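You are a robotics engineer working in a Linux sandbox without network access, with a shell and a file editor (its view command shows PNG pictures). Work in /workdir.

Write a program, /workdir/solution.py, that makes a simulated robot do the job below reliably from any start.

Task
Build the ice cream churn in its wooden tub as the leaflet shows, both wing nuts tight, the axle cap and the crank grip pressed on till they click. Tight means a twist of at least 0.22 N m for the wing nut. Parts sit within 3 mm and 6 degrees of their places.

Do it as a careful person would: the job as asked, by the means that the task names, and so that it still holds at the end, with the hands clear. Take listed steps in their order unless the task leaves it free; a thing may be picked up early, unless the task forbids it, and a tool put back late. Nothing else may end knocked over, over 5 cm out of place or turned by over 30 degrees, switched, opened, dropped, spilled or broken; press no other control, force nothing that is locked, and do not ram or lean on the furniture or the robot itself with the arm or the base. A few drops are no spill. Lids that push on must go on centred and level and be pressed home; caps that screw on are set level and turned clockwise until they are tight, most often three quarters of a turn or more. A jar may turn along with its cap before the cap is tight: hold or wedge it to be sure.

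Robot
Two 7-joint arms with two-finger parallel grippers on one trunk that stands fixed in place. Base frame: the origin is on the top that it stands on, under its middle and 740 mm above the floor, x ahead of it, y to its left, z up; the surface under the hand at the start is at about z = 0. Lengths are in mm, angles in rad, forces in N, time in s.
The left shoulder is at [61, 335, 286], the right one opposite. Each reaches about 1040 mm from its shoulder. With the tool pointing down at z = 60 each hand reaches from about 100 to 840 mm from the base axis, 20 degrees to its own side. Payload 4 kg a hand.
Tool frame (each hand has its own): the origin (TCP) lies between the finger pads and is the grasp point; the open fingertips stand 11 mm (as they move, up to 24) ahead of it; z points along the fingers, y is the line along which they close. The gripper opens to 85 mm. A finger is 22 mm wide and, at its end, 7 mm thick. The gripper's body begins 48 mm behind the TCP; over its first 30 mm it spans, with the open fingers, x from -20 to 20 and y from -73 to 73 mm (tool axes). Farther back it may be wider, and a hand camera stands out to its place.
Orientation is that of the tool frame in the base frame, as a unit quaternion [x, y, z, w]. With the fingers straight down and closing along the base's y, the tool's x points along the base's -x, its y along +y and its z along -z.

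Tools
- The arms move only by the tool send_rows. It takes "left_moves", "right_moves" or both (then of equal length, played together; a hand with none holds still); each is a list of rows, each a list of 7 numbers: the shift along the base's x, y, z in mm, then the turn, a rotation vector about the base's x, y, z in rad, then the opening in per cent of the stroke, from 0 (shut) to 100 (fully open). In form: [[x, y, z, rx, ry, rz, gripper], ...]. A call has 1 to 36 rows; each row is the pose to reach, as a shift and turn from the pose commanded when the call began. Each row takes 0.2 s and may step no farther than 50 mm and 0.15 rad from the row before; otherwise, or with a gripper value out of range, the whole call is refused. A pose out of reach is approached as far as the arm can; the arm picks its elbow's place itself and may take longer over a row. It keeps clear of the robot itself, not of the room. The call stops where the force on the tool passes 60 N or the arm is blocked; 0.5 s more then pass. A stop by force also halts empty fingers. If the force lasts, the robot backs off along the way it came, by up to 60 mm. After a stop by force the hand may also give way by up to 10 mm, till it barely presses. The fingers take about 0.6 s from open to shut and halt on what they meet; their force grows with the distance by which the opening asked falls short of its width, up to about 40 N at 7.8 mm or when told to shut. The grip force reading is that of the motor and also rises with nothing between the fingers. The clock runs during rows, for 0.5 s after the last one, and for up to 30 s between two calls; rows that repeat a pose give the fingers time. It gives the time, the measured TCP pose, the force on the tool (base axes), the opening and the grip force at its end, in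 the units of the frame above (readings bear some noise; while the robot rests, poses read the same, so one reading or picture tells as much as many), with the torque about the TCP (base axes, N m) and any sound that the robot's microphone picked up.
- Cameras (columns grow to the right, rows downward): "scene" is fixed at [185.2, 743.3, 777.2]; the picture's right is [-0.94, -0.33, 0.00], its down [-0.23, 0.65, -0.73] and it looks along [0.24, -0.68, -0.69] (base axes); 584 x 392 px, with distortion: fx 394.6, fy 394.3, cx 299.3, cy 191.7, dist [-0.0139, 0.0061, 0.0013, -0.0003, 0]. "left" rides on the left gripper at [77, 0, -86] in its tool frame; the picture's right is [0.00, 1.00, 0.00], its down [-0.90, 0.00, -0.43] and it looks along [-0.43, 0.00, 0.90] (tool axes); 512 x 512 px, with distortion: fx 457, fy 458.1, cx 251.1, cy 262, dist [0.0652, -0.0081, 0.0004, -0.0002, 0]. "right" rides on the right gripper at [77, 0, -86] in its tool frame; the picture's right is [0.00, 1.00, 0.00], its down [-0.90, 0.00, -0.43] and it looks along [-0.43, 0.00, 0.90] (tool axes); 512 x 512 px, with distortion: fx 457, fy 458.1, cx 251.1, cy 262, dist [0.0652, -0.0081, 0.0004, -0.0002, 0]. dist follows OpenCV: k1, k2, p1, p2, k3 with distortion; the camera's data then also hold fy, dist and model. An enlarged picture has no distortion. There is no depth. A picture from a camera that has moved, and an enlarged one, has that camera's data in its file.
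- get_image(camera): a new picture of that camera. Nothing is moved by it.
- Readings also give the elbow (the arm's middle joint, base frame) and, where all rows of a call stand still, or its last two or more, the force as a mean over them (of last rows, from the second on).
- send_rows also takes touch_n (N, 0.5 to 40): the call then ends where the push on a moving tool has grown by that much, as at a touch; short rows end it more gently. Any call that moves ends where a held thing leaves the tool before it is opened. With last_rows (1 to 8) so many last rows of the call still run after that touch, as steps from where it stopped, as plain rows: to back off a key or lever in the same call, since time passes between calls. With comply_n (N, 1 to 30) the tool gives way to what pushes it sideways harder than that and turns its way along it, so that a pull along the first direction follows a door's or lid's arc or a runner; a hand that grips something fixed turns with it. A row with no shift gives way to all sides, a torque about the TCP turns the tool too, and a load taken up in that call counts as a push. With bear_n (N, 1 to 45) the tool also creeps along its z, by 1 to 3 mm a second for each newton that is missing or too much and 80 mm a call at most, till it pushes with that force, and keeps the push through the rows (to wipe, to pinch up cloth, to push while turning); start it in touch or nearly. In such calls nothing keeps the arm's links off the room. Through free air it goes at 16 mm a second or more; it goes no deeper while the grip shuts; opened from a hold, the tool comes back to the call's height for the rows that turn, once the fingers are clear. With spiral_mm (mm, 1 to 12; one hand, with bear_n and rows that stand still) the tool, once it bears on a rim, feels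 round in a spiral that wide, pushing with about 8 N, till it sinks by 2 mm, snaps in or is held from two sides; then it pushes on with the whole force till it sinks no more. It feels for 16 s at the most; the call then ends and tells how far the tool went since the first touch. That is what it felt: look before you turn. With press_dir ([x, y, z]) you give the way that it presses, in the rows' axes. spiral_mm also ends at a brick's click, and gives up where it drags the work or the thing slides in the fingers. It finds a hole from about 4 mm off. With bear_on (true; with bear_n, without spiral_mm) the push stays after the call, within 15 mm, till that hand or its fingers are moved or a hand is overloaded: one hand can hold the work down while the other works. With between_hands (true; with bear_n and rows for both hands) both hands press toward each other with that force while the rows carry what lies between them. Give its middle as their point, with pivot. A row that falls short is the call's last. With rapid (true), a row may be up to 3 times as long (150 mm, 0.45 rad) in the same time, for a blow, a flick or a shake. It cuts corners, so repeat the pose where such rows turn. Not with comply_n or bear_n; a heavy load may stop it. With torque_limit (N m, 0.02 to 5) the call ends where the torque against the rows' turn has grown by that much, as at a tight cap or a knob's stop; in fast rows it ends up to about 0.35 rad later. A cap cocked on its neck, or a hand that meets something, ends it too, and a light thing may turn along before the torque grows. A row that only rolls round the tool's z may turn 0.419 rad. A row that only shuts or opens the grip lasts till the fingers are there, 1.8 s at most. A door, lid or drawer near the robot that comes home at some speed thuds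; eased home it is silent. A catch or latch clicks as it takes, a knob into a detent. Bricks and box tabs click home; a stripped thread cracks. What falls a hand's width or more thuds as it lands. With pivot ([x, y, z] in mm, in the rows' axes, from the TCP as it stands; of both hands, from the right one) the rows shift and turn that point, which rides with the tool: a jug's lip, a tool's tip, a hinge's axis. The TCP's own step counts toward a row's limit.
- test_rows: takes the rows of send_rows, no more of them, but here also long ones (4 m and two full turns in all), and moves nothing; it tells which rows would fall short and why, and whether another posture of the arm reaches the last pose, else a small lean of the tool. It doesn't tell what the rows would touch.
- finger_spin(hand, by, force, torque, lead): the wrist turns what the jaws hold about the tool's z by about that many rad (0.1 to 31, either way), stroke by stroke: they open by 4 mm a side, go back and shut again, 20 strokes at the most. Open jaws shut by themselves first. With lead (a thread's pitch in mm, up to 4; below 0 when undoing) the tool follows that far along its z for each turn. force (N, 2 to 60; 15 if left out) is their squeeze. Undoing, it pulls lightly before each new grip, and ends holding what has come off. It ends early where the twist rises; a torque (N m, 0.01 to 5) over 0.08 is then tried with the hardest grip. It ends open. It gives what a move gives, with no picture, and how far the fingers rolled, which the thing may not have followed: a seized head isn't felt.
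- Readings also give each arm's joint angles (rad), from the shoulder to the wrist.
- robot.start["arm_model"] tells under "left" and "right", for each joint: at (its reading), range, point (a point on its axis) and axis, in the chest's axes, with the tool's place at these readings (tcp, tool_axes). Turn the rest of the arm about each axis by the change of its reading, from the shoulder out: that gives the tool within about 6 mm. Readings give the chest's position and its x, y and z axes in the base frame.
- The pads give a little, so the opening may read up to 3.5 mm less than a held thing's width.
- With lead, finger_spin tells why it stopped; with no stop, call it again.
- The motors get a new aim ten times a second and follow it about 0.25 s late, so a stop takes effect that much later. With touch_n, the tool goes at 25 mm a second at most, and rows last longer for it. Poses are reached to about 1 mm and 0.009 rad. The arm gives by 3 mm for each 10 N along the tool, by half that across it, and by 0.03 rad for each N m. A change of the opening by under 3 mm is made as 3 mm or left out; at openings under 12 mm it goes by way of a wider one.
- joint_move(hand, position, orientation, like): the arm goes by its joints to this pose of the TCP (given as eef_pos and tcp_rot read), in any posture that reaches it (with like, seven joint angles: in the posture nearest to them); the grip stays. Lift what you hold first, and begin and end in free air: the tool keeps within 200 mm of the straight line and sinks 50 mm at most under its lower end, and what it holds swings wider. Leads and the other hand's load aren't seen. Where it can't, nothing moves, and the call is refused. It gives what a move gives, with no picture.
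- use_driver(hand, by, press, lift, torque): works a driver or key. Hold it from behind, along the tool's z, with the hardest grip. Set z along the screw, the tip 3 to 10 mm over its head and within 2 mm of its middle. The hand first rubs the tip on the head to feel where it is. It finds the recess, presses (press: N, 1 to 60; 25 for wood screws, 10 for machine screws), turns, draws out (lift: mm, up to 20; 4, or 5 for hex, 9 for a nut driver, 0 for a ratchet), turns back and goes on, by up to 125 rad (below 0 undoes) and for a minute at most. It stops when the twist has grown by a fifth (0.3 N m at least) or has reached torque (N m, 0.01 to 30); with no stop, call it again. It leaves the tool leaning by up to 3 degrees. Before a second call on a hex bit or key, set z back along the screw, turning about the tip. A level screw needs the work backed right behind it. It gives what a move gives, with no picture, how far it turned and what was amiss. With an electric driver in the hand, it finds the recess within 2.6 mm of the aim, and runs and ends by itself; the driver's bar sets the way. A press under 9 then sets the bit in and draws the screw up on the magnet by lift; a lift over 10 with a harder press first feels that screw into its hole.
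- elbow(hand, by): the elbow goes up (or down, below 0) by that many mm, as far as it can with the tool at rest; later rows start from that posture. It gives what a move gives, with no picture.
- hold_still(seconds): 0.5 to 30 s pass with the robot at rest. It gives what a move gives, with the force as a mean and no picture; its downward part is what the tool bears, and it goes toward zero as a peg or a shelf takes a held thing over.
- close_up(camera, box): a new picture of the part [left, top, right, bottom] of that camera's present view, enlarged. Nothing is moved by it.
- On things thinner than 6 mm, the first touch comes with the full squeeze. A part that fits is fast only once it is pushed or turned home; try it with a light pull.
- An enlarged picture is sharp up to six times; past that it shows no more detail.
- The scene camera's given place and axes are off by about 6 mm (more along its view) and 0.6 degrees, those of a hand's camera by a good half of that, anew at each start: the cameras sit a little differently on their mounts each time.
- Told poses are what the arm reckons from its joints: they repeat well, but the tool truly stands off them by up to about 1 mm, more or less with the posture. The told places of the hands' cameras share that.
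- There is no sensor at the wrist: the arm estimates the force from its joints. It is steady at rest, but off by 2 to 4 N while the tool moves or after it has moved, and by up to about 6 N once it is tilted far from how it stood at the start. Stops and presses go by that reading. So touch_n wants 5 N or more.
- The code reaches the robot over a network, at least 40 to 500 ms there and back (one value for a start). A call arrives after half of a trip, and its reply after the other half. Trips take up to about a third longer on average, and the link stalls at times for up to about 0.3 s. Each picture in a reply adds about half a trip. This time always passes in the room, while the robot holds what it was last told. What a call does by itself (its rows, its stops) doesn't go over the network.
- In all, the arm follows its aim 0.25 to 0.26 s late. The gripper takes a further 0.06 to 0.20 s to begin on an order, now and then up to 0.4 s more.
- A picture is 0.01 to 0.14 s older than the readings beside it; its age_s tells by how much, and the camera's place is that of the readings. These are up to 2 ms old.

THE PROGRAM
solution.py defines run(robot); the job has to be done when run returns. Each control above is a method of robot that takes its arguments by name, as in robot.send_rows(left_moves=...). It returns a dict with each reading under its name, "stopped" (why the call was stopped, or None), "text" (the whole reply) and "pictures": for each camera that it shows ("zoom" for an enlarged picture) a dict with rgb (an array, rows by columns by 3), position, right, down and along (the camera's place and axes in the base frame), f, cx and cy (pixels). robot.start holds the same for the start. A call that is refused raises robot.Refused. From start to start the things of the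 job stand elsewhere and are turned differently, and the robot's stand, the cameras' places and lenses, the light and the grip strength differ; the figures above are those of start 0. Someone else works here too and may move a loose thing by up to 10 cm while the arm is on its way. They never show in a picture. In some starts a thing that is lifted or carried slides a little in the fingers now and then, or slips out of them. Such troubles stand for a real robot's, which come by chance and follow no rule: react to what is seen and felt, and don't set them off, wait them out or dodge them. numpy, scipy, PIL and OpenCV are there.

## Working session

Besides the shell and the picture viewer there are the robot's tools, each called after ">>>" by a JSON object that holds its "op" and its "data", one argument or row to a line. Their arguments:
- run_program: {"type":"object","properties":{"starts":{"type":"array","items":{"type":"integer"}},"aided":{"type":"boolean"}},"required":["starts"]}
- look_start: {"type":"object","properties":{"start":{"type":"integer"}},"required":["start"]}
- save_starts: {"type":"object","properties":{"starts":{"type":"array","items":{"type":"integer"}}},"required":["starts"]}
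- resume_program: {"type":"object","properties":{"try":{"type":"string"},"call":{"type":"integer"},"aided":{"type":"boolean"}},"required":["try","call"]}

Start 0 reads:
time: 0.0
left_eef_pos: [439.9, 133.9, 344.7]
left_tcp_rot: [-0.001, 1.0, 0.0, 0.0]
left_wrist_force: [0.0, 0.0, 0.0]
left_ft_torque: [0.0, 0.0, 0.0]
left_grip_width: 85.2
left_grip_force: 0.1
left_joint angles: [0.119, 0.321, -0.508, 1.396, 0.154, 1.464, 2.52]
left_elbow: [189.1, 321.0, 685.9]
right_eef_pos: [454.8, -297.8, 286.4]
right_tcp_rot: [0.001, 1.0, 0.0, 0.0]
right_wrist_force: [0.0, 0.0, 0.0]
right_ft_torque: [0.0, 0.0, 0.0]
right_grip_width: 85.2
right_grip_force: 0.0
right_joint angles: [-0.789, 0.686, -1.525, 1.63, 0.688, 1.496, 2.354]
right_elbow: [237.0, -524.2, 615.3]
chest position: [0.1, -0.0, 285.7]
chest axes: [[1.0, 0.0004, 0.0], [-0.0004, 1.0, 0.0], [0.0, 0.0, 1.0]]
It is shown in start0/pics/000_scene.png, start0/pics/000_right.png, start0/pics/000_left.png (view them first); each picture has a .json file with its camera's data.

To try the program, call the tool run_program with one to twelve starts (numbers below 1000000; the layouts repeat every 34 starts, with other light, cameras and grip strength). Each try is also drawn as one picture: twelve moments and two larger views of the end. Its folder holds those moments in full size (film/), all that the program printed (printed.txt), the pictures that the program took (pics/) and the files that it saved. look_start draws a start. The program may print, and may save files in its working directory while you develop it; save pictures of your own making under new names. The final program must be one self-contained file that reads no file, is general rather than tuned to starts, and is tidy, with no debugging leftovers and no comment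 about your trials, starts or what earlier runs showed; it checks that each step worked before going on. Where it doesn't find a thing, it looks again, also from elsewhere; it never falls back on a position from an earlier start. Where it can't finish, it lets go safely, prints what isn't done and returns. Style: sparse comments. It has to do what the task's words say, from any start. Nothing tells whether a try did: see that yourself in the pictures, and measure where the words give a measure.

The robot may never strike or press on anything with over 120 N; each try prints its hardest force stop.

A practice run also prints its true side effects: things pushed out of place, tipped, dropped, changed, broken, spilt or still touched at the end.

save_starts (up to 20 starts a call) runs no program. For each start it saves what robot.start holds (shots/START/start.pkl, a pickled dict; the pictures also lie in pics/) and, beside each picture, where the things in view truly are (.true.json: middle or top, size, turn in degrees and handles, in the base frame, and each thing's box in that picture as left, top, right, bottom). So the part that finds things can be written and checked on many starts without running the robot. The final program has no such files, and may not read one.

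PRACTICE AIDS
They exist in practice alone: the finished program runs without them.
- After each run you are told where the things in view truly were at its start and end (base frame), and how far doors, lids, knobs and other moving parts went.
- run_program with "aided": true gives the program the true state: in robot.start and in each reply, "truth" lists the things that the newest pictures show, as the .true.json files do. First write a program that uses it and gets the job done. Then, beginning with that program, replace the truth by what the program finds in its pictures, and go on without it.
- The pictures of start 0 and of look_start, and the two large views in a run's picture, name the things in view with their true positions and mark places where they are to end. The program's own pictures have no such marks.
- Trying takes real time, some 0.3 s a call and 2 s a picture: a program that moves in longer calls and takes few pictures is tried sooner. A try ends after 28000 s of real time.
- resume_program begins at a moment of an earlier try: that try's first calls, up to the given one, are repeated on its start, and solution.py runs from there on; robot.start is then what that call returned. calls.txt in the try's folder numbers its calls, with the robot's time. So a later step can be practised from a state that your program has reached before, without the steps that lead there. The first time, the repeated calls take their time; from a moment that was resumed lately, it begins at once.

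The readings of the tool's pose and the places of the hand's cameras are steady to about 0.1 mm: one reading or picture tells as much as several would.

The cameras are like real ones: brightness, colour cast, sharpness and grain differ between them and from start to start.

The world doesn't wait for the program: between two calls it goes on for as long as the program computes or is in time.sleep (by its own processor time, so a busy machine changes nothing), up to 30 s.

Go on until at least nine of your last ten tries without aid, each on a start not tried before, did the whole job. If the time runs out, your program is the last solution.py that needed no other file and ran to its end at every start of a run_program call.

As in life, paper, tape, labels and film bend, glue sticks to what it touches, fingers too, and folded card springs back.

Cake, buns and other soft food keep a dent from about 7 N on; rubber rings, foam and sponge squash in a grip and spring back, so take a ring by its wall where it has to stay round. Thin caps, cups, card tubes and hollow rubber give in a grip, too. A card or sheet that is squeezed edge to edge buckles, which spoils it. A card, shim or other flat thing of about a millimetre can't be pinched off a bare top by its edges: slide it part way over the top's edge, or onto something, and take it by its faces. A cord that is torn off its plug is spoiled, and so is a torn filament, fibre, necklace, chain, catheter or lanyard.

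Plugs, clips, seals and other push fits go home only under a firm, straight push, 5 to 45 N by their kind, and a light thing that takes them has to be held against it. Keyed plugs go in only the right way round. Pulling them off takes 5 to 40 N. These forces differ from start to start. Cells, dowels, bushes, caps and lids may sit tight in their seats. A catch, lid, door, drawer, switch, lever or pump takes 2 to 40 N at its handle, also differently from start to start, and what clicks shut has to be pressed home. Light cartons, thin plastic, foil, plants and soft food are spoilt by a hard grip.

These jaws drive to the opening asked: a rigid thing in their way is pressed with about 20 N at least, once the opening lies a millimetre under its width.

```bash
cd /workdir; ls -laR . | head -60; for f in start0/pics/*.json; do echo $f; cat $f; echo; done; nproc; free -g; python3 -c "import cv2, scipy, numpy; print(cv2.__version__, scipy.__version__, numpy.__version__)"
```

```text
.:
total 16
drwxr-xr-x  4 agent agent 4096 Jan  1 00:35 .
drwxr-xr-x 22 root  root  4096 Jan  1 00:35 ..
drwxr-xr-x  2 agent agent 4096 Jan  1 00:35 pics
drwxr-xr-x  3 agent agent 4096 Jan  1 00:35 start0

./pics:
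total 8
drwxr-xr-x 2 agent agent 4096 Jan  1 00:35 .
drwxr-xr-x 4 agent agent 4096 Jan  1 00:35 ..

./start0:
total 12
drwxr-xr-x 3 agent agent 4096 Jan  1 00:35 .
drwxr-xr-x 4 agent agent 4096 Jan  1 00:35 ..
drwxr-xr-x 2 agent agent 4096 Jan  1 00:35 pics

./start0/pics:
total 1040
drwxr-xr-x 2 agent agent   4096 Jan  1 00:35 .
drwxr-xr-x 3 agent agent   4096 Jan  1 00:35 ..
-rw-r--r-- 1 agent agent    271 Jan  1  1970 000_left.json
-rw-r--r-- 1 agent agent 405540 Jan  1  1970 000_left.png
-rw-r--r-- 1 agent agent    273 Jan  1  1970 000_right.json
-rw-r--r-- 1 agent agent 331234 Jan  1  1970 000_right.png
-rw-r--r-- 1 agent agent    275 Jan  1  1970 000_scene.json
-rw-r--r-- 1 agent agent 300963 Jan  1  1970 000_scene.png
start0/pics/000_left.json
{"position": [363.5, 133.0, 429.3], "right": [-0.0009, 1.0, -0.0012], "down": [0.902, 0.0013, 0.4317], "along": [0.4317, -0.0006, -0.902], "f": 457.0, "cx": 251.1, "cy": 262.0, "fy": 458.1, "dist": [0.0652, -0.0081, 0.0004, -0.0002, 0], "model": "radial", "age_s": 0.049}
start0/pics/000_right.json
{"position": [377.2, -296.5, 372.9], "right": [0.0011, 1.0, -0.0009], "down": [0.9017, -0.0006, 0.4324], "along": [0.4324, -0.0012, -0.9017], "f": 457.0, "cx": 251.1, "cy": 262.0, "fy": 458.1, "dist": [0.0652, -0.0081, 0.0004, -0.0002, 0], "model": "radial", "age_s": 0.04}
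start0/pics/000_scene.json
{"position": [185.2, 743.3, 777.2], "right": [-0.9432, -0.3321, 0.0], "down": [-0.2284, 0.6486, -0.7261], "along": [0.2411, -0.6849, -0.6876], "f": 394.6, "cx": 299.3, "cy": 191.7, "fy": 394.3, "dist": [-0.0139, 0.0061, 0.0013, -0.0003, 0], "model": "radial", "age_s": 0.085}
2
               total        used        free      shared  buff/cache   available
Mem:               3           0           3           0           0           3
Swap:              0           0           0
4.12.0 1.16.1 2.3.5
```

View /workdir/start0/pics/000_scene.png

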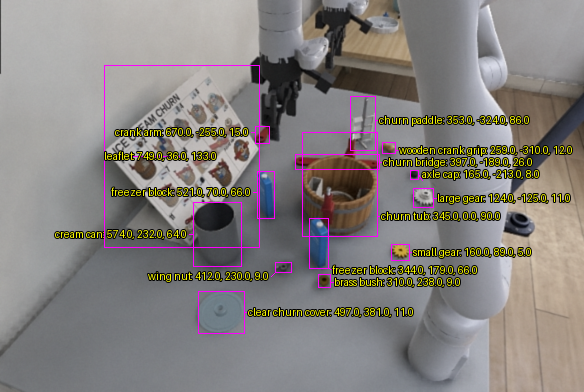

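View /workdir/start0/pics/000_right.png

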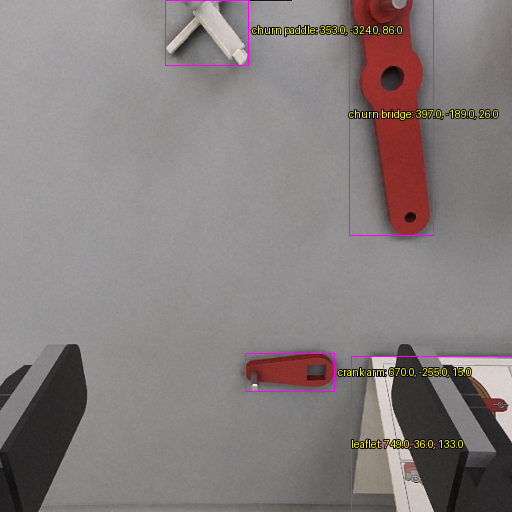

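View /workdir/start0/pics/000_left.png

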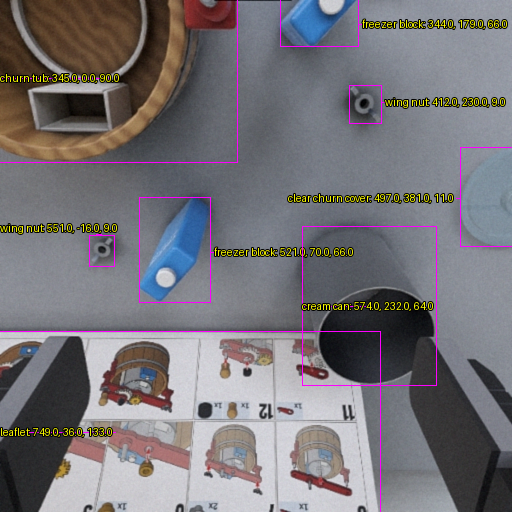

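>>> {"op": "save_starts", "data": {
  "starts": [0,1,2,3,4,5,6,7,8,9,10,11,12,13,14,15,16,17,18,19]
}}

```text
shots/0: start.pkl, pics/000_scene.true.json, pics/000_right.true.json, pics/000_left.true.json
shots/1: start.pkl, pics/000_scene.true.json, pics/000_right.true.json, pics/000_left.true.json
shots/2: start.pkl, pics/000_scene.true.json, pics/000_right.true.json, pics/000_left.true.json
shots/3: start.pkl, pics/000_scene.true.json, pics/000_right.true.json, pics/000_left.true.json
shots/4: start.pkl, pics/000_scene.true.json, pics/000_right.true.json, pics/000_left.true.json
shots/5: start.pkl, pics/000_scene.true.json, pics/000_right.true.json, pics/000_left.true.json
shots/6: start.pkl, pics/000_scene.true.json, pics/000_right.true.json, pics/000_left.true.json
shots/7: start.pkl, pics/000_scene.true.json, pics/000_right.true.json, pics/000_left.true.json
shots/8: start.pkl, pics/000_scene.true.json, pics/000_right.true.json, pics/000_left.true.json
shots/9: start.pkl, pics/000_scene.true.json, pics/000_right.true.json, pics/000_left.true.json
shots/10: start.pkl, pics/000_scene.true.json, pics/000_right.true.json, pics/000_left.true.json
shots/11: start.pkl, pics/000_scene.true.json, pics/000_right.true.json, pics/000_left.true.json
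shots/12: start.pkl, pics/000_scene.true.json, pics/000_right.true.json, pics/000_left.true.json
shots/13: start.pkl, pics/000_scene.true.json, pics/000_right.true.json, pics/000_left.true.json
shots/14: start.pkl, pics/000_scene.true.json, pics/000_right.true.json, pics/000_left.true.json
shots/15: start.pkl, pics/000_scene.true.json, pics/000_right.true.json, pics/000_left.true.json
shots/16: start.pkl, pics/000_scene.true.json, pics/000_right.true.json, pics/000_left.true.json
shots/17: start.pkl, pics/000_scene.true.json, pics/000_right.true.json, pics/000_left.true.json
shots/18: start.pkl, pics/000_scene.true.json, pics/000_right.true.json, pics/000_left.true.json
shots/19: start.pkl, pics/000_scene.true.json, pics/000_right.true.json, pics/000_left.true.json
```

```bash
cd /workdir; ls -R shots | head -40
```

```text
shots:
0
1
10
11
12
13
14
15
16
17
18
19
2
3
4
5
6
7
8
9

shots/0:
pics
start.pkl

shots/0/pics:
000_left.json
000_left.png
000_left.true.json
000_right.json
000_right.png
000_right.true.json
000_scene.json
000_scene.png
000_scene.true.json

shots/1:
pics
start.pkl
```

```bash
cd /workdir; cat shots/0/pics/000_scene.true.json; echo; cat shots/0/pics/000_left.true.json; echo; python3 -c "
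import pickle
s=pickle.load(open('shots/0/start.pkl','rb'))
for k,v in s.items():
    if k=='pictures':
        for c,p in v.items(): print(c,{a:(b if a!='rgb' else b.shape) for a,b in p.items()})
    else: print(k,':',v)
"
```

```text
{"time_s": 0.0, "things": [{"name": "freezer block", "centre": [344.0, 179.0, 66.0], "size": [48.0, 22.0, 131.0], "yaw": -44.0, "tilt": 0, "foot_top_z": [0.0, 131.0], "box": [309, 218, 328, 268]}, {"name": "freezer block", "centre": [521.0, 70.0, 66.0], "size": [48.0, 22.0, 131.0], "yaw": 139.0, "tilt": 0, "foot_top_z": [0.0, 131.0], "box": [257, 171, 274, 218]}, {"name": "cream can", "centre": [574.0, 232.0, 64.0], "size": [92.0, 92.0, 128.0], "yaw": 108.0, "tilt": 0, "foot_top_z": [0.0, 128.0], "box": [193, 202, 241, 266]}, {"name": "churn paddle", "centre": [353.0, -324.0, 86.0], "size": [80.0, 80.0, 171.0], "yaw": 41.0, "tilt": 0, "foot_top_z": [0.0, 171.0], "box": [350, 96, 375, 150]}, {"name": "clear churn cover", "centre": [497.0, 381.0, 11.0], "size": [98.0, 98.0, 21.0], "yaw": -126.0, "tilt": 0, "foot_top_z": [0.0, 21.0], "box": [198, 291, 244, 333]}, {"name": "churn bridge", "centre": [397.0, -189.0, 26.0], "size": [252.0, 34.0, 51.0], "yaw": -164.0, "tilt": 0, "foot_top_z": [0.0, 51.0], "box": [295, 154, 379, 169]}, {"name": "brass bush", "centre": [310.0, 238.0, 9.0], "size": [25.0, 25.0, 18.0], "yaw": 68.0, "tilt": 0, "foot_top_z": [0.0, 18.0], "box": [318, 274, 330, 287]}, {"name": "small gear", "centre": [160.0, 89.0, 5.0], "size": [41.0, 41.0, 10.0], "yaw": -150.0, "tilt": 0, "foot_top_z": [0.0, 10.0], "box": [391, 244, 409, 260]}, {"name": "large gear", "centre": [124.0, -125.0, 11.0], "size": [65.0, 65.0, 22.0], "yaw": 83.0, "tilt": 0, "foot_top_z": [0.0, 22.0], "box": [413, 188, 433, 207]}, {"name": "crank arm", "centre":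 [670.0, -255.0, 15.0], "size": [90.0, 36.0, 30.0], "yaw": -89.0, "tilt": 0, "foot_top_z": [0.0, 30.0], "box": [255, 126, 269, 143]}, {"name": "wing nut", "centre": [412.0, 230.0, 9.0], "size": [38.0, 16.0, 18.0], "yaw": -136.0, "tilt": 0, "foot_top_z": [0.0, 18.0], "box": [275, 262, 291, 272]}, {"name": "wing nut", "centre": [551.0, -16.0, 9.0], "size": [38.0, 16.0, 18.0], "yaw": 139.0, "tilt": 0, "foot_top_z": [0.0, 18.0]}, {"name": "axle cap", "centre": [165.0, -213.0, 8.0], "size": [22.0, 22.0, 16.0], "yaw": -150.0, "tilt": 0, "foot_top_z": [0.0, 16.0], "box": [410, 170, 418, 179]}, {"name": "wooden crank grip", "centre": [259.0, -310.0, 12.0], "size": [27.0, 27.0, 40.0], "yaw": -33.0, "tilt": 84, "foot_top_z": [-3.0, 28.0], "box": [382, 142, 395, 153]}, {"name": "churn tub", "centre": [345.0, 0.0, 90.0], "size": [248.0, 186.0, 180.0], "yaw": -90.0, "tilt": 0, "foot_top_z": [0.0, 180.0], "box": [302, 132, 377, 236]}, {"name": "leaflet", "centre": [749.0, 36.0, 133.0], "size": [420.0, 193.0, 265.0], "yaw": -90.0, "tilt": 0, "foot_top_z": [0.0, 265.0], "box": [104, 65, 259, 247]}]}
{"time_s": 0.0, "things": [{"name": "freezer block", "centre": [344.0, 179.0, 66.0], "size": [48.0, 22.0, 131.0], "yaw": -44.0, "tilt": 0, "foot_top_z": [0.0, 131.0], "box": [280, -1, 358, 46]}, {"name": "freezer block", "centre": [521.0, 70.0, 66.0], "size": [48.0, 22.0, 131.0], "yaw": 139.0, "tilt": 0, "foot_top_z": [0.0, 131.0], "box": [139, 197, 210, 302]}, {"name": "cream can", "centre": [574.0, 232.0, 64.0], "size": [92.0, 92.0, 128.0], "yaw": 108.0, "tilt": 0, "foot_top_z": [0.0, 128.0], "box": [302, 226, 436, 385]}, {"name": "churn paddle", "centre": [353.0, -324.0, 86.0], "size": [80.0, 80.0, 171.0], "yaw": 41.0, "tilt": 0, "foot_top_z": [0.0, 171.0]}, {"name": "clear churn cover",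 "centre": [497.0, 381.0, 11.0], "size": [98.0, 98.0, 21.0], "yaw": -126.0, "tilt": 0, "foot_top_z": [0.0, 21.0], "box": [460, 147, 513, 246]}, {"name": "churn bridge", "centre": [397.0, -189.0, 26.0], "size": [252.0, 34.0, 51.0], "yaw": -164.0, "tilt": 0, "foot_top_z": [0.0, 51.0]}, {"name": "brass bush", "centre": [310.0, 238.0, 9.0], "size": [25.0, 25.0, 18.0], "yaw": 68.0, "tilt": 0, "foot_top_z": [0.0, 18.0]}, {"name": "small gear", "centre": [160.0, 89.0, 5.0], "size": [41.0, 41.0, 10.0], "yaw": -150.0, "tilt": 0, "foot_top_z": [0.0, 10.0]}, {"name": "large gear", "centre": [124.0, -125.0, 11.0], "size": [65.0, 65.0, 22.0], "yaw": 83.0, "tilt": 0, "foot_top_z": [0.0, 22.0]}, {"name": "crank arm", "centre": [670.0, -255.0, 15.0], "size": [90.0, 36.0, 30.0], "yaw": -89.0, "tilt": 0, "foot_top_z": [0.0, 30.0]}, {"name": "wing nut", "centre": [412.0, 230.0, 9.0], "size": [38.0, 16.0, 18.0], "yaw": -136.0, "tilt": 0, "foot_top_z": [0.0, 18.0], "box": [349, 85, 381, 123]}, {"name": "wing nut", "centre": [551.0, -16.0, 9.0], "size": [38.0, 16.0, 18.0], "yaw": 139.0, "tilt": 0, "foot_top_z": [0.0, 18.0], "box": [89, 235, 114, 266]}, {"name": "axle cap", "centre": [165.0, -213.0, 8.0], "size": [22.0, 22.0, 16.0], "yaw": -150.0, "tilt": 0, "foot_top_z": [0.0, 16.0]}, {"name": "wooden crank grip", "centre": [259.0, -310.0, 12.0], "size": [27.0, 27.0, 40.0], "yaw": -33.0, "tilt": 84, "foot_top_z": [-3.0, 28.0]}, {"name": "churn tub", "centre": [345.0, 0.0, 90.0], "size": [248.0, 186.0, 180.0], "yaw": -90.0, "tilt": 0, "foot_top_z": [0.0, 180.0], "box": [-15, -5, 237, 162]}, {"name": "leaflet", "centre": [749.0, 36.0, 133.0], "size": [420.0, 193.0, 265.0], "yaw": -90.0, "tilt": 0, "foot_top_z": [0.0, 265.0], "box": [-15, 331, 380, 529]}]}
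stopped : None
text : time: 0.0
left_eef_pos: [439.9, 133.9, 344.7]
left_tcp_rot: [-0.001, 1.0, 0.0, 0.0]
left_wrist_force: [0.0, 0.0, 0.0]
left_ft_torque: [0.0, 0.0, 0.0]
left_grip_width: 85.2
left_grip_force: 0.1
left_joint angles: [0.119, 0.321, -0.508, 1.396, 0.154, 1.464, 2.52]
left_elbow: [189.1, 321.0, 685.9]
right_eef_pos: [454.8, -297.8, 286.4]
right_tcp_rot: [0.001, 1.0, 0.0, 0.0]
right_wrist_force: [0.0, 0.0, 0.0]
right_ft_torque: [0.0, 0.0, 0.0]
right_grip_width: 85.2
right_grip_force: 0.0
right_joint angles: [-0.789, 0.686, -1.525, 1.63, 0.688, 1.496, 2.354]
right_elbow: [237.0, -524.2, 615.3]
chest position: [0.1, -0.0, 285.7]
chest axes: [[1.0, 0.0004, 0.0], [-0.0004, 1.0, 0.0], [0.0, 0.0, 1.0]]
time : 0.0
left_eef_pos : [439.9, 133.9, 344.7]
left_tcp_rot : [-0.001, 1.0, 0.0, 0.0]
left_wrist_force : [0.0, 0.0, 0.0]
left_ft_torque : [0.0, 0.0, 0.0]
left_grip_width : 85.2
left_grip_force : 0.1
left_joint angles : [0.119, 0.321, -0.508, 1.396, 0.154, 1.464, 2.52]
left_elbow : [189.1, 321.0, 685.9]
right_eef_pos : [454.8, -297.8, 286.4]
right_tcp_rot : [0.001, 1.0, 0.0, 0.0]
right_wrist_force : [0.0, 0.0, 0.0]
right_ft_torque : [0.0, 0.0, 0.0]
right_grip_width : 85.2
right_grip_force : 0.0
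right_joint angles : [-0.789, 0.686, -1.525, 1.63, 0.688, 1.496, 2.354]
right_elbow : [237.0, -524.2, 615.3]
chest position : [0.1, -0.0, 285.7]
chest axes : [[1.0, 0.0004, 0.0], [-0.0004, 1.0, 0.0], [0.0, 0.0, 1.0]]
scene {'position': array([185.2, 743.3, 777.2]), 'right': array([-0.9432, -0.3321,  0.    ]), 'down': array([-0.2284,  0.6486, -0.7261]), 'along': array([ 0.2411, -0.6849, -0.6876]), 'f': 394.6, 'cx': 299.3, 'cy': 191.7, 'fy': 394.3, 'dist': array([-0.0139,  0.0061,  0.0013, -0.0003,  0.    ]), 'model': 'radial', 'age_s': 0.085, 'rgb': (392, 584, 3)}
right {'position': array([ 377.2, -296.5,  372.9]), 'right': array([ 1.1e-03,  1.0e+00, -9.0e-04]), 'down': array([ 9.017e-01, -6.000e-04,  4.324e-01]), 'along': array([ 0.4324, -0.0012, -0.9017]), 'f': 457.0, 'cx': 251.1, 'cy': 262.0, 'fy': 458.1, 'dist': array([ 0.0652, -0.0081,  0.0004, -0.0002,  0.    ]), 'model': 'radial', 'age_s': 0.04, 'rgb': (512, 512, 3)}
left {'position': array([363.5, 133. , 429.3]), 'right': array([-9.0e-04,  1.0e+00, -1.2e-03]), 'down': array([0.902 , 0.0013, 0.4317]), 'along': array([ 4.317e-01, -6.000e-04, -9.020e-01]), 'f': 457.0, 'cx': 251.1, 'cy': 262.0, 'fy': 458.1, 'dist': array([ 0.0652, -0.0081,  0.0004, -0.0002,  0.    ]), 'model': 'radial', 'age_s': 0.049, 'rgb': (512, 512, 3)}
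arm_model : {'left': {'at': [0.11798, 0.32044, -0.50807, 1.39539, 0.15429, 1.4652, 2.52026], 'range': [[-3.05433, 3.05433], [-2.19911, 2.19911], [-3.05433, 3.05433], [0.03491, 2.53073], [-3.05433, 3.05433], [-2.04204, 2.04204], [-3.05433, 3.05433]], 'point': [[60.0, 330.0, -128.3], [60.6, 335.3, 0.0], [127.2, 333.9, 199.7], [189.4, 320.9, 400.4], [354.5, 195.1, 379.4], [440.0, 133.7, 368.2], [439.9, 133.5, 200.8]], 'axis': [[0.0, 0.0, -1.0], [0.1178, 0.993, 0.0], [0.3128, -0.0371, 0.9491], [0.5614, 0.8132, -0.1533], [0.809, -0.5783, -0.1054], [0.5815, 0.8135, -0.0004], [-0.0002, -0.0004, -1.0]], 'slides': [False, False, False, False, False, False, False], 'tcp': [439.9, 133.5, 58.7], 'tool_axes': [[-1.0, -0.0007, 0.0002], [-0.0007, 1.0, -0.0004], [-0.0002, -0.0004, -1.0]]}, 'right': {'at': [-0.78802, 0.68644, -1.52577, 1.63049, 0.68818, 1.49592, 2.35427], 'range': [[-3.05433, 3.05433], [-2.19911, 2.19911], [-3.05433, 3.05433], [0.03491, 2.53073], [-3.05433, 3.05433], [-2.04204, 2.04204], [-3.05433, 3.05433]], 'point': [[60.0, -330.0, -128.3], [56.2, -333.8, 0.0], [145.7, -432.8, 162.8], [236.5, -523.6, 329.5], [380.1, -372.9, 318.0], [454.7, -298.1, 310.1], [454.6, -298.0, 142.7]], 'axis': [[0.0, 0.0, 1.0], [0.709, 0.7053, 0.0], [-0.447, 0.4493, -0.7735], [-0.513, 0.5796, 0.6331], [-0.7049, -0.7054, 0.0746], [-0.7074, 0.7068, -0.0003], [-0.0003, 0.0001, 1.0]], 'slides': [False, False, False, False, False, False, False], 'tcp': [454.6, -298.0, 0.6], 'tool_axes': [[-1.0, 0.0015, -0.0003], [0.0015, 1.0, -0.0001], [0.0003, -0.0001, -1.0]]}}
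```

```bash
cd /workdir; python3 -c "
from PIL import Image
for k in range(2):
    im=Image.new('RGB',(584*3,392*3))
    for i in range(9):
        im.paste(Image.open(f'shots/{k*9+i}/pics/000_scene.png'),(584*(i%3),392*(i//3)))
    im.save(f'pics/m{k}.png')
"
```

```text
(no output)
```

View /workdir/pics/m0.png

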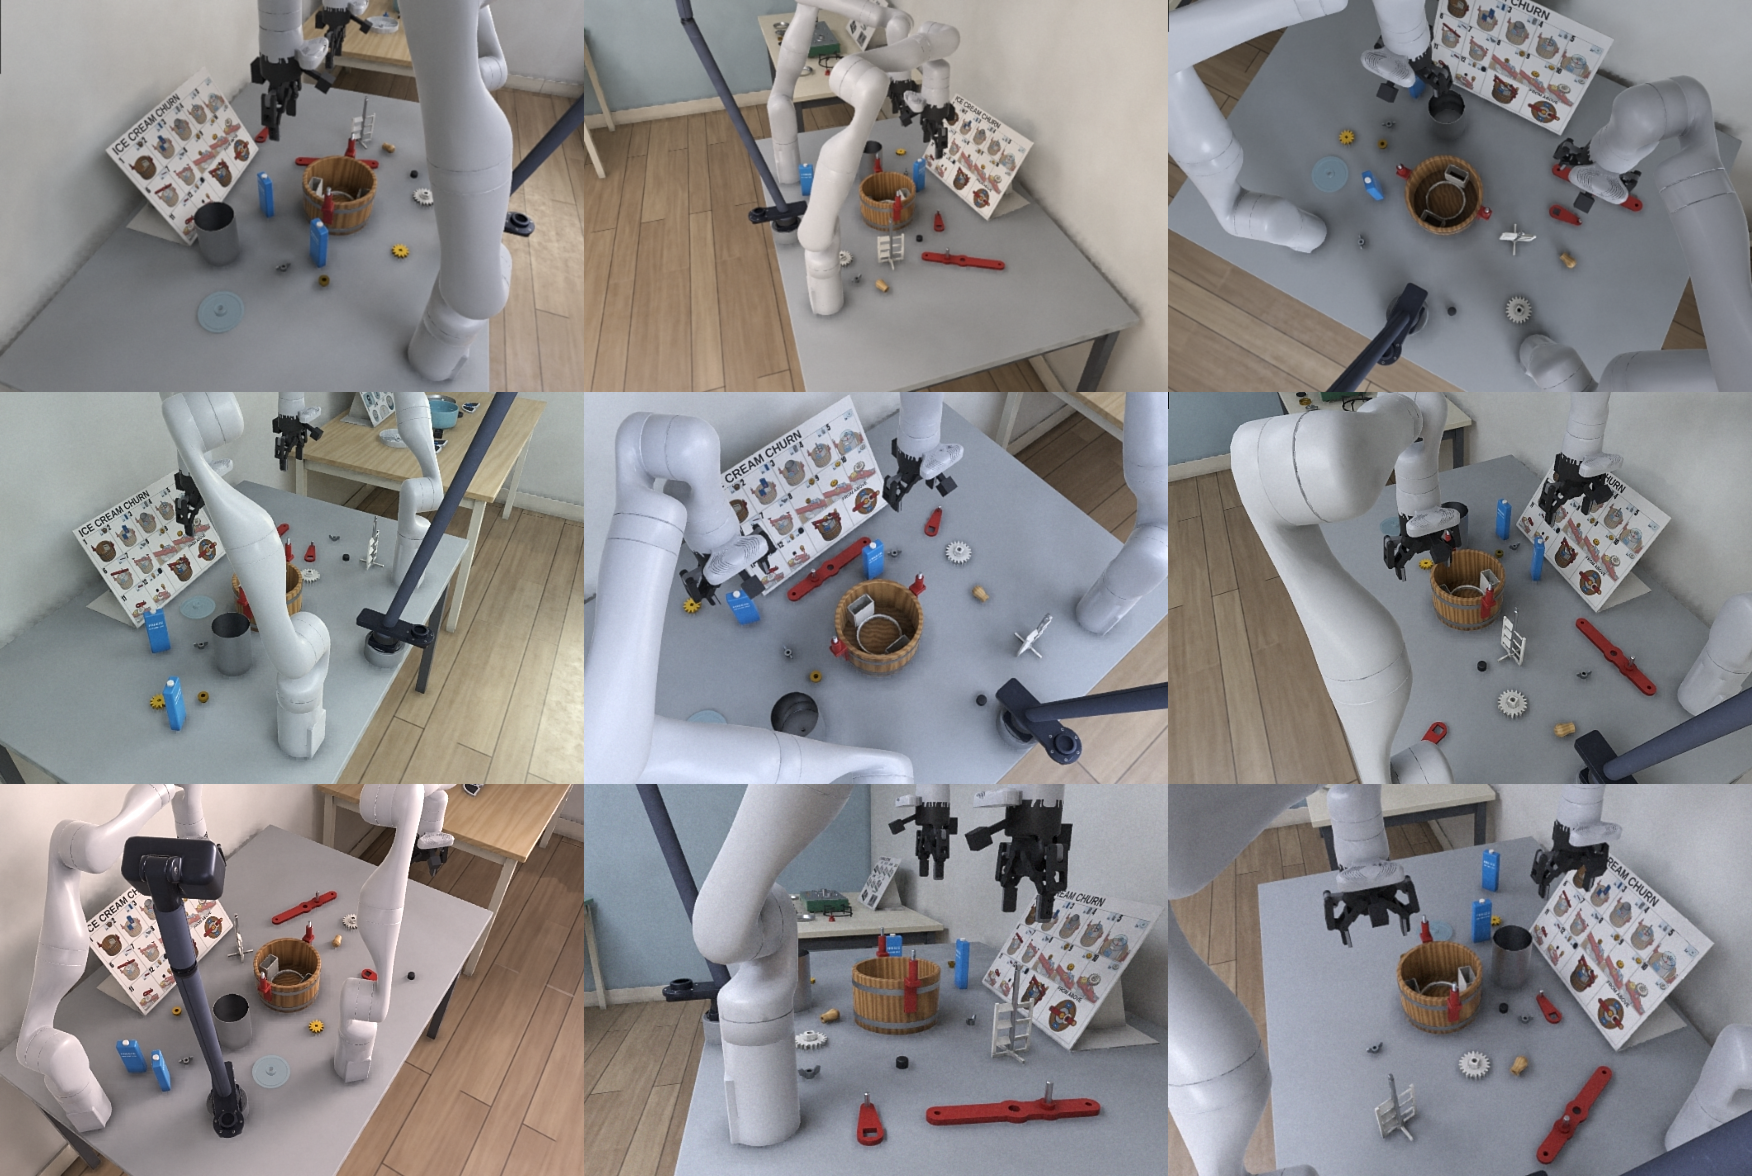

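>>> {"op": "save_starts", "data": {
  "starts": [20,21,22,23,24,25,26,27,28,29,30,31,32,33]
}}

```text
shots/20: start.pkl, pics/000_scene.true.json, pics/000_right.true.json, pics/000_left.true.json
shots/21: start.pkl, pics/000_scene.true.json, pics/000_right.true.json, pics/000_left.true.json
shots/22: start.pkl, pics/000_scene.true.json, pics/000_right.true.json, pics/000_left.true.json
shots/23: start.pkl, pics/000_scene.true.json, pics/000_right.true.json, pics/000_left.true.json
shots/24: start.pkl, pics/000_scene.true.json, pics/000_right.true.json, pics/000_left.true.json
shots/25: start.pkl, pics/000_scene.true.json, pics/000_right.true.json, pics/000_left.true.json
shots/26: start.pkl, pics/000_scene.true.json, pics/000_right.true.json, pics/000_left.true.json
shots/27: start.pkl, pics/000_scene.true.json, pics/000_right.true.json, pics/000_left.true.json
shots/28: start.pkl, pics/000_scene.true.json, pics/000_right.true.json, pics/000_left.true.json
shots/29: start.pkl, pics/000_scene.true.json, pics/000_right.true.json, pics/000_left.true.json
shots/30: start.pkl, pics/000_scene.true.json, pics/000_right.true.json, pics/000_left.true.json
shots/31: start.pkl, pics/000_scene.true.json, pics/000_right.true.json, pics/000_left.true.json
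shots/32: start.pkl, pics/000_scene.true.json, pics/000_right.true.json, pics/000_left.true.json
shots/33: start.pkl, pics/000_scene.true.json, pics/000_right.true.json, pics/000_left.true.json
```

```bash
cd /workdir; mkdir -p dev; cat > dev/stats.py <<'E'
import json,pickle,numpy as np,collections
D=collections.defaultdict(list)
for s in range(34):
    T={}
    best=[]
    for c in ['scene','left','right']:
        t=json.load(open(f'shots/{s}/pics/000_{c}.true.json'))['things']
        if len(t)>len(best): best=t
    st=pickle.load(open(f'shots/{s}/start.pkl','rb'))
    print(s,len(best),st['left_eef_pos'],st['right_eef_pos'],st['chest position'],st['chest axes'][0], st['arm_model']['left']['point'][0],st['arm_model']['right']['point'][0])
    for t in best: D[t['name']].append((s,t))
for n,l in D.items():
    c=np.array([t['centre'] for s,t in l]); z=np.array([t['size'] for s,t in l])
    print(n,len(l),c.min(0),c.max(0),'size',z.min(0),z.max(0),'tilts',sorted(set(t['tilt'] for s,t in l)))
for n in ['churn tub','leaflet']:
    print(n,[(t['centre'][:2],t['yaw']) for s,t in D[n]])
import matplotlib
E
python3 dev/stats.py; python3 -c "import matplotlib; print(matplotlib.__version__)"; pip list 2>/dev/null | head -50; which gcc g++ cc
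```

```text
0 16 [439.9, 133.9, 344.7] [454.8, -297.8, 286.4] [0.1, -0.0, 285.7] [1.0, 0.0004, 0.0] [60.0, 330.0, -128.3] [60.0, -330.0, -128.3]
1 14 [436.0, 147.8, 289.5] [414.1, -200.5, 377.9] [0.0, -0.1, 286.0] [1.0, 0.0, 0.0] [60.0, 330.0, -128.3] [60.0, -330.0, -128.3]
2 16 [428.4, 165.6, 354.2] [412.8, -203.2, 338.7] [-0.0, 0.0, 285.8] [1.0, 0.0004, 0.0] [60.0, 330.0, -128.3] [60.0, -330.0, -128.3]
3 15 [445.6, 113.1, 313.2] [447.2, -308.7, 305.8] [-0.0, 0.1, 285.9] [1.0, 0.0004, 0.0] [60.0, 330.0, -128.3] [60.0, -330.0, -128.3]
4 16 [447.7, 309.5, 370.9] [452.5, -81.7, 277.8] [0.2, -0.1, 285.9] [1.0, 0.0004, 0.0] [60.0, 330.0, -128.3] [60.0, -330.0, -128.3]
5 16 [431.0, 160.4, 297.1] [426.4, -171.9, 319.4] [-0.0, -0.1, 285.6] [1.0, 0.0, 0.0] [60.0, 330.0, -128.3] [60.0, -330.0, -128.3]
6 15 [543.4, -15.5, 291.4] [456.8, -603.1, 278.2] [0.3, 0.1, 285.8] [1.0, 0.0, 0.0] [60.0, 330.0, -128.3] [60.0, -330.0, -128.3]
7 16 [451.0, 88.8, 302.9] [447.4, -308.5, 281.2] [-0.1, 0.1, 285.8] [1.0, 0.0004, 0.0] [60.0, 330.0, -128.3] [60.0, -330.0, -128.3]
8 16 [438.7, 138.0, 340.9] [487.7, -239.6, 311.6] [0.0, 0.1, 285.7] [1.0, 0.0, 0.0] [60.0, 330.0, -128.3] [60.0, -330.0, -128.3]
9 16 [362.7, 98.0, 350.9] [472.8, -268.6, 339.0] [-0.0, 0.1, 285.8] [1.0, 0.0004, 0.0] [60.0, 330.0, -128.3] [60.0, -330.0, -128.3]
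10 14 [450.8, 88.7, 281.3] [381.7, -256.0, 368.2] [0.1, -0.1, 285.6] [1.0, 0.0, 0.0] [60.0, 330.0, -128.3] [60.0, -330.0, -128.3]
11 14 [427.8, 168.8, 330.2] [429.4, -164.5, 289.3] [0.2, -0.1, 285.8] [1.0, 0.0004, 0.0] [60.0, 330.0, -128.3] [60.0, -330.0, -128.3]
12 16 [483.2, 416.1, 320.8] [452.3, -82.6, 297.7] [0.1, 0.1, 285.9] [1.0, 0.0004, 0.0] [60.0, 330.0, -128.3] [60.0, -330.0, -128.3]
13 14 [456.9, -53.1, 369.6] [407.8, -460.7, 298.9] [0.0, 0.1, 285.8] [1.0, 0.0, 0.0] [60.0, 330.0, -128.3] [60.0, -330.0, -128.3]
14 16 [430.6, 160.3, 327.2] [421.7, -183.1, 322.0] [0.2, -0.1, 285.9] [1.0, 0.0004, 0.0] [60.0, 330.0, -128.3] [60.0, -330.0, -128.3]
15 14 [411.2, 205.5, 298.8] [358.7, -113.6, 355.3] [-0.1, -0.1, 285.9] [1.0, 0.0, 0.0] [60.0, 330.0, -128.3] [60.0, -330.0, -128.3]
16 16 [460.3, -6.4, 362.0] [437.2, -426.2, 327.0] [0.1, -0.0, 285.8] [1.0, 0.0004, 0.0] [60.0, 330.0, -128.3] [60.0, -330.0, -128.3]
17 16 [419.6, 189.0, 356.8] [431.8, -157.9, 296.0] [0.2, -0.1, 285.9] [1.0, -0.0004, 0.0] [60.0, 330.0, -128.3] [60.0, -330.0, -128.3]
18 16 [473.3, 268.0, 317.0] [421.9, -183.4, 356.8] [0.1, 0.1, 285.8] [1.0, -0.0004, 0.0] [60.0, 330.0, -128.3] [60.0, -330.0, -128.3]
19 16 [397.0, 232.1, 314.1] [364.4, -93.8, 359.2] [-0.1, 0.1, 285.7] [1.0, 0.0, 0.0] [60.0, 330.0, -128.3] [60.0, -330.0, -128.3]
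20 16 [433.6, 150.9, 339.1] [357.2, -117.4, 379.1] [0.0, -0.0, 285.8] [1.0, 0.0, 0.0] [60.0, 330.0, -128.3] [60.0, -330.0, -128.3]
21 16 [446.7, 110.7, 322.1] [475.1, -265.6, 310.9] [0.0, 0.1, 285.8] [1.0, 0.0004, 0.0] [60.0, 330.0, -128.3] [60.0, -330.0, -128.3]
22 16 [361.9, 103.4, 362.1] [464.1, -283.9, 308.0] [-0.1, 0.0, 285.8] [1.0, 0.0004, 0.0] [60.0, 330.0, -128.3] [60.0, -330.0, -128.3]
23 15 [355.1, 124.0, 369.3] [432.7, -155.6, 327.7] [0.1, -0.1, 285.8] [1.0, 0.0, 0.0] [60.0, 330.0, -128.3] [60.0, -330.0, -128.3]
24 16 [369.8, 69.1, 353.9] [468.9, -275.2, 295.4] [-0.0, -0.0, 285.8] [1.0, -0.0004, 0.0] [60.0, 330.0, -128.3] [60.0, -330.0, -128.3]
25 16 [541.7, -44.9, 300.1] [247.0, -756.1, 302.0] [-0.2, -0.1, 285.8] [1.0, 0.0, 0.0] [60.0, 330.0, -128.3] [60.0, -330.0, -128.3]
26 16 [540.7, -53.9, 304.5] [346.6, -465.2, 355.0] [-0.1, 0.0, 285.8] [1.0, 0.0, 0.0] [60.0, 330.0, -128.3] [60.0, -330.0, -128.3]
27 16 [420.5, 185.6, 337.7] [440.7, -131.8, 324.3] [-0.1, 0.3, 285.6] [1.0, 0.0, 0.0] [60.0, 330.0, -128.3] [60.0, -330.0, -128.3]
28 16 [455.9, -61.1, 385.5] [345.3, -509.7, 362.1] [0.1, 0.1, 285.9] [1.0, 0.0, 0.0] [60.0, 330.0, -128.3] [60.0, -330.0, -128.3]
29 16 [365.1, 91.2, 350.8] [451.2, -303.4, 283.4] [-0.2, 0.1, 285.8] [1.0, 0.0004, 0.0] [60.0, 330.0, -128.3] [60.0, -330.0, -128.3]
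30 15 [361.1, 104.5, 363.3] [483.6, -247.2, 294.5] [-0.0, -0.1, 285.7] [1.0, 0.0004, 0.0] [60.0, 330.0, -128.3] [60.0, -330.0, -128.3]
31 16 [401.6, 223.3, 286.5] [439.8, -135.7, 293.2] [0.2, 0.0, 285.9] [1.0, 0.0, 0.0] [60.0, 330.0, -128.3] [60.0, -330.0, -128.3]
32 16 [455.8, -60.0, 385.3] [420.6, -465.3, 380.6] [-0.1, -0.0, 286.0] [1.0, 0.0, 0.0] [60.0, 330.0, -128.3] [60.0, -330.0, -128.3]
33 16 [415.5, 196.6, 326.3] [432.1, -156.7, 329.2] [0.0, 0.1, 285.8] [1.0, 0.0, 0.0] [60.0, 330.0, -128.3] [60.0, -330.0, -128.3]
freezer block 68 [ -33. -267.   66.] [947. 462.  66.] size [ 48.  22. 131.] [ 48.  22. 131.] tilts [0]
cream can 33 [  27. -337.   64.] [824. 358.  64.] size [ 92.  92. 128.] [ 92.  92. 128.] tilts [0]
churn paddle 34 [ 109. -507.   86.] [767. 307.  86.] size [ 80.  80. 171.] [ 80.  80. 171.] tilts [0]
clear churn cover 32 [  80. -125.   11.] [993. 524.  11.] size [98. 98. 21.] [98. 98. 21.] tilts [0]
churn bridge 34 [ 192. -550.   26.] [919. 172.  26.] size [252.  34.  51.] [252.  34.  51.] tilts [0]
brass bush 32 [ 108. -353.    9.] [782. 350.   9.] size [25. 25. 18.] [25. 25. 18.] tilts [0]
small gear 33 [  97. -266.    5.] [793. 452.   5.] size [41. 41. 10.] [41. 41. 10.] tilts [0]
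large gear 34 [  62. -514.   11.] [985.  52.  11.] size [65. 65. 22.] [65. 65. 22.] tilts [0]
crank arm 34 [  84. -477.   15.] [872. 248.  15.] size [90. 36. 30.] [90. 36. 30.] tilts [0]
wing nut 65 [  35. -579.    9.] [876. 413.   9.] size [38. 16. 18.] [38. 16. 18.] tilts [0]
axle cap 33 [  53. -603.    8.] [741. 222.   8.] size [22. 22. 16.] [22. 22. 16.] tilts [0]
wooden crank grip 32 [ 125. -588.   12.] [836.  95.  12.] size [27. 27. 40.] [27. 27. 40.] tilts [83, 84, 85]
churn tub 34 [ 195. -216.   90.] [600. 100.  90.] size [248. 186. 180.] [248. 186. 180.] tilts [0]
leaflet 32 [ 476. -394.  133.] [752. 399. 133.] size [420. 193. 265.] [420. 193. 265.] tilts [0]
churn tub [([345.0, 0.0], -90.0), ([345.0, 0.0], -90.0), ([295.0, 50.0], -90.0), ([345.0, 0.0], -90.0), ([345.0, 100.0], -90.0), ([550.0, 5.0], -180.0), ([350.0, -216.0], -45.0), ([345.0, 0.0], -90.0), ([550.0, 5.0], -180.0), ([345.0, -100.0], -90.0), ([345.0, 0.0], -90.0), ([295.0, 50.0], -90.0), ([245.0, 100.0], -90.0), ([350.0, -216.0], -45.0), ([345.0, 0.0], -90.0), ([195.0, 50.0], -90.0), ([345.0, -200.0], -90.0), ([600.0, -55.0], 0.0), ([550.0, -5.0], 0.0), ([550.0, -5.0], 0.0), ([550.0, 5.0], -180.0), ([245.0, -100.0], -90.0), ([345.0, -100.0], -90.0), ([345.0, 0.0], -90.0), ([550.0, -5.0], 0.0), ([350.0, -145.0], -45.0), ([350.0, -216.0], -45.0), ([345.0, 100.0], -90.0), ([350.0, -216.0], -45.0), ([345.0, -100.0], -90.0), ([345.0, 100.0], -90.0), ([295.0, 50.0], -90.0), ([350.0, -216.0], -45.0), ([550.0, 5.0], -180.0)]
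leaflet [([749.0, 36.0], -90.0), ([704.0, 84.0], -78.0), ([697.0, 66.0], -90.0), ([710.0, 31.0], -89.0), ([711.0, 37.0], -87.0), ([578.0, -384.0], 179.0), ([548.0, 123.0], -43.0), ([718.0, -44.0], -94.0), ([509.0, -394.0], -177.0), ([712.0, -135.0], -89.0), ([710.0, 37.0], -92.0), ([699.0, 50.0], -90.0), ([628.0, 76.0], -90.0), ([641.0, 47.0], -45.0), ([737.0, 44.0], -91.0), ([561.0, 151.0], -89.0), ([752.0, -241.0], -91.0), ([619.0, 334.0], -1.0), ([570.0, 397.0], 3.0), ([550.0, 399.0], 0.0), ([503.0, -391.0], 178.0), ([647.0, -107.0], -91.0), ([747.0, -91.0], -89.0), ([476.0, 397.0], 3.0), ([654.0, 110.0], -41.0), ([638.0, 61.0], -43.0), ([745.0, 162.0], -92.0), ([605.0, 84.0], -46.0), ([733.0, -98.0], -89.0), ([699.0, 50.0], -90.0), ([566.0, 59.0], -49.0), ([646.0, -364.0], -179.0)]Traceback (most recent call last):
  File "/workdir/dev/stats.py", line 17, in <module>
    import matplotlib
ModuleNotFoundError: No module named 'matplotlib'
Traceback (most recent call last):
  File "<string>", line 1, in <module>
    import matplotlib; print(matplotlib.__version__)
    ^^^^^^^^^^^^^^^^^
ModuleNotFoundError: No module named 'matplotlib'
which: no gcc in (/usr/local/sbin:/usr/local/bin:/usr/sbin:/usr/bin:/sbin:/bin)
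which: no g++ in (/usr/local/sbin:/usr/local/bin:/usr/sbin:/usr/bin:/sbin:/bin)
which: no cc in (/usr/local/sbin:/usr/local/bin:/usr/sbin:/usr/bin:/sbin:/bin)
```

```bash
cd /workdir; cat > dev/layout.py <<'E'
import json,pickle,numpy as np,cv2
def truth(s):
    best=[]
    for c in ['scene','left','right']:
        t=json.load(open(f'shots/{s}/pics/000_{c}.true.json'))['things']
        if len(t)>len(best): best=t
    return best
if __name__=='__main__':
  col={'freezer block':(255,100,0),'cream can':(90,90,90),'churn paddle':(200,0,200),'clear churn cover':(200,200,0),'churn bridge':(0,0,255),'brass bush':(0,120,160),'small gear':(0,200,255),'large gear':(0,160,0),'crank arm':(0,0,160),'wing nut':(0,0,0),'axle cap':(120,0,0),'wooden crank grip':(60,120,200),'churn tub':(0,80,150),'leaflet':(150,150,150)}
  W,H=470,390;k=0.33
  for page in range(3):
    im=np.full((H*3,W*4,3),255,np.uint8)
    for i in range(12):
        s=page*12+i
        if s>33: break
        ox,oy=W*(i%4),H*(i//4)
        P=lambda x,y:(int(ox+W/2-y*k),int(oy+H-30-x*k))
        cv2.rectangle(im,(ox,oy),(ox+W,oy+H),(0,0,0))
        cv2.putText(im,str(s),(ox+5,oy+20),0,0.7,(0,0,0),2)
        for y in (330,-330): 
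            cv2.circle(im,P(60,y),int(46*k),(0,0,0),-1); cv2.circle(im,P(60,y),int(800*k),(220,220,220),1)
        cv2.circle(im,P(0,0),int(30*k),(100,0,0),-1)
        for t in truth(s):
            a=np.radians(t['yaw']);c=t['centre'];sx,sy=t['size'][:2]
            if t['name']=='wooden crank grip': sx=40;sy=40
            if sx==sy and 'paddle' not in t['name']: cv2.circle(im,P(*c[:2]),int(sx/2*k),col[t['name']],2);continue
            pts=[P(c[0]+np.cos(a)*u*sx/2-np.sin(a)*v*sy/2,c[1]+np.sin(a)*u*sx/2+np.cos(a)*v*sy/2) for u,v in((1,1),(1,-1),(-1,-1),(-1,1))]
            cv2.polylines(im,[np.array(pts)],True,col[t['name']],2)
            if 'tub' in t['name']: cv2.line(im,P(*c[:2]),P(c[0]+np.cos(a)*120,c[1]+np.sin(a)*120),(0,0,0),2)
    cv2.imwrite(f'pics/lay{page}.png',im)
E
python3 dev/layout.py
```

```text
(no output)
```

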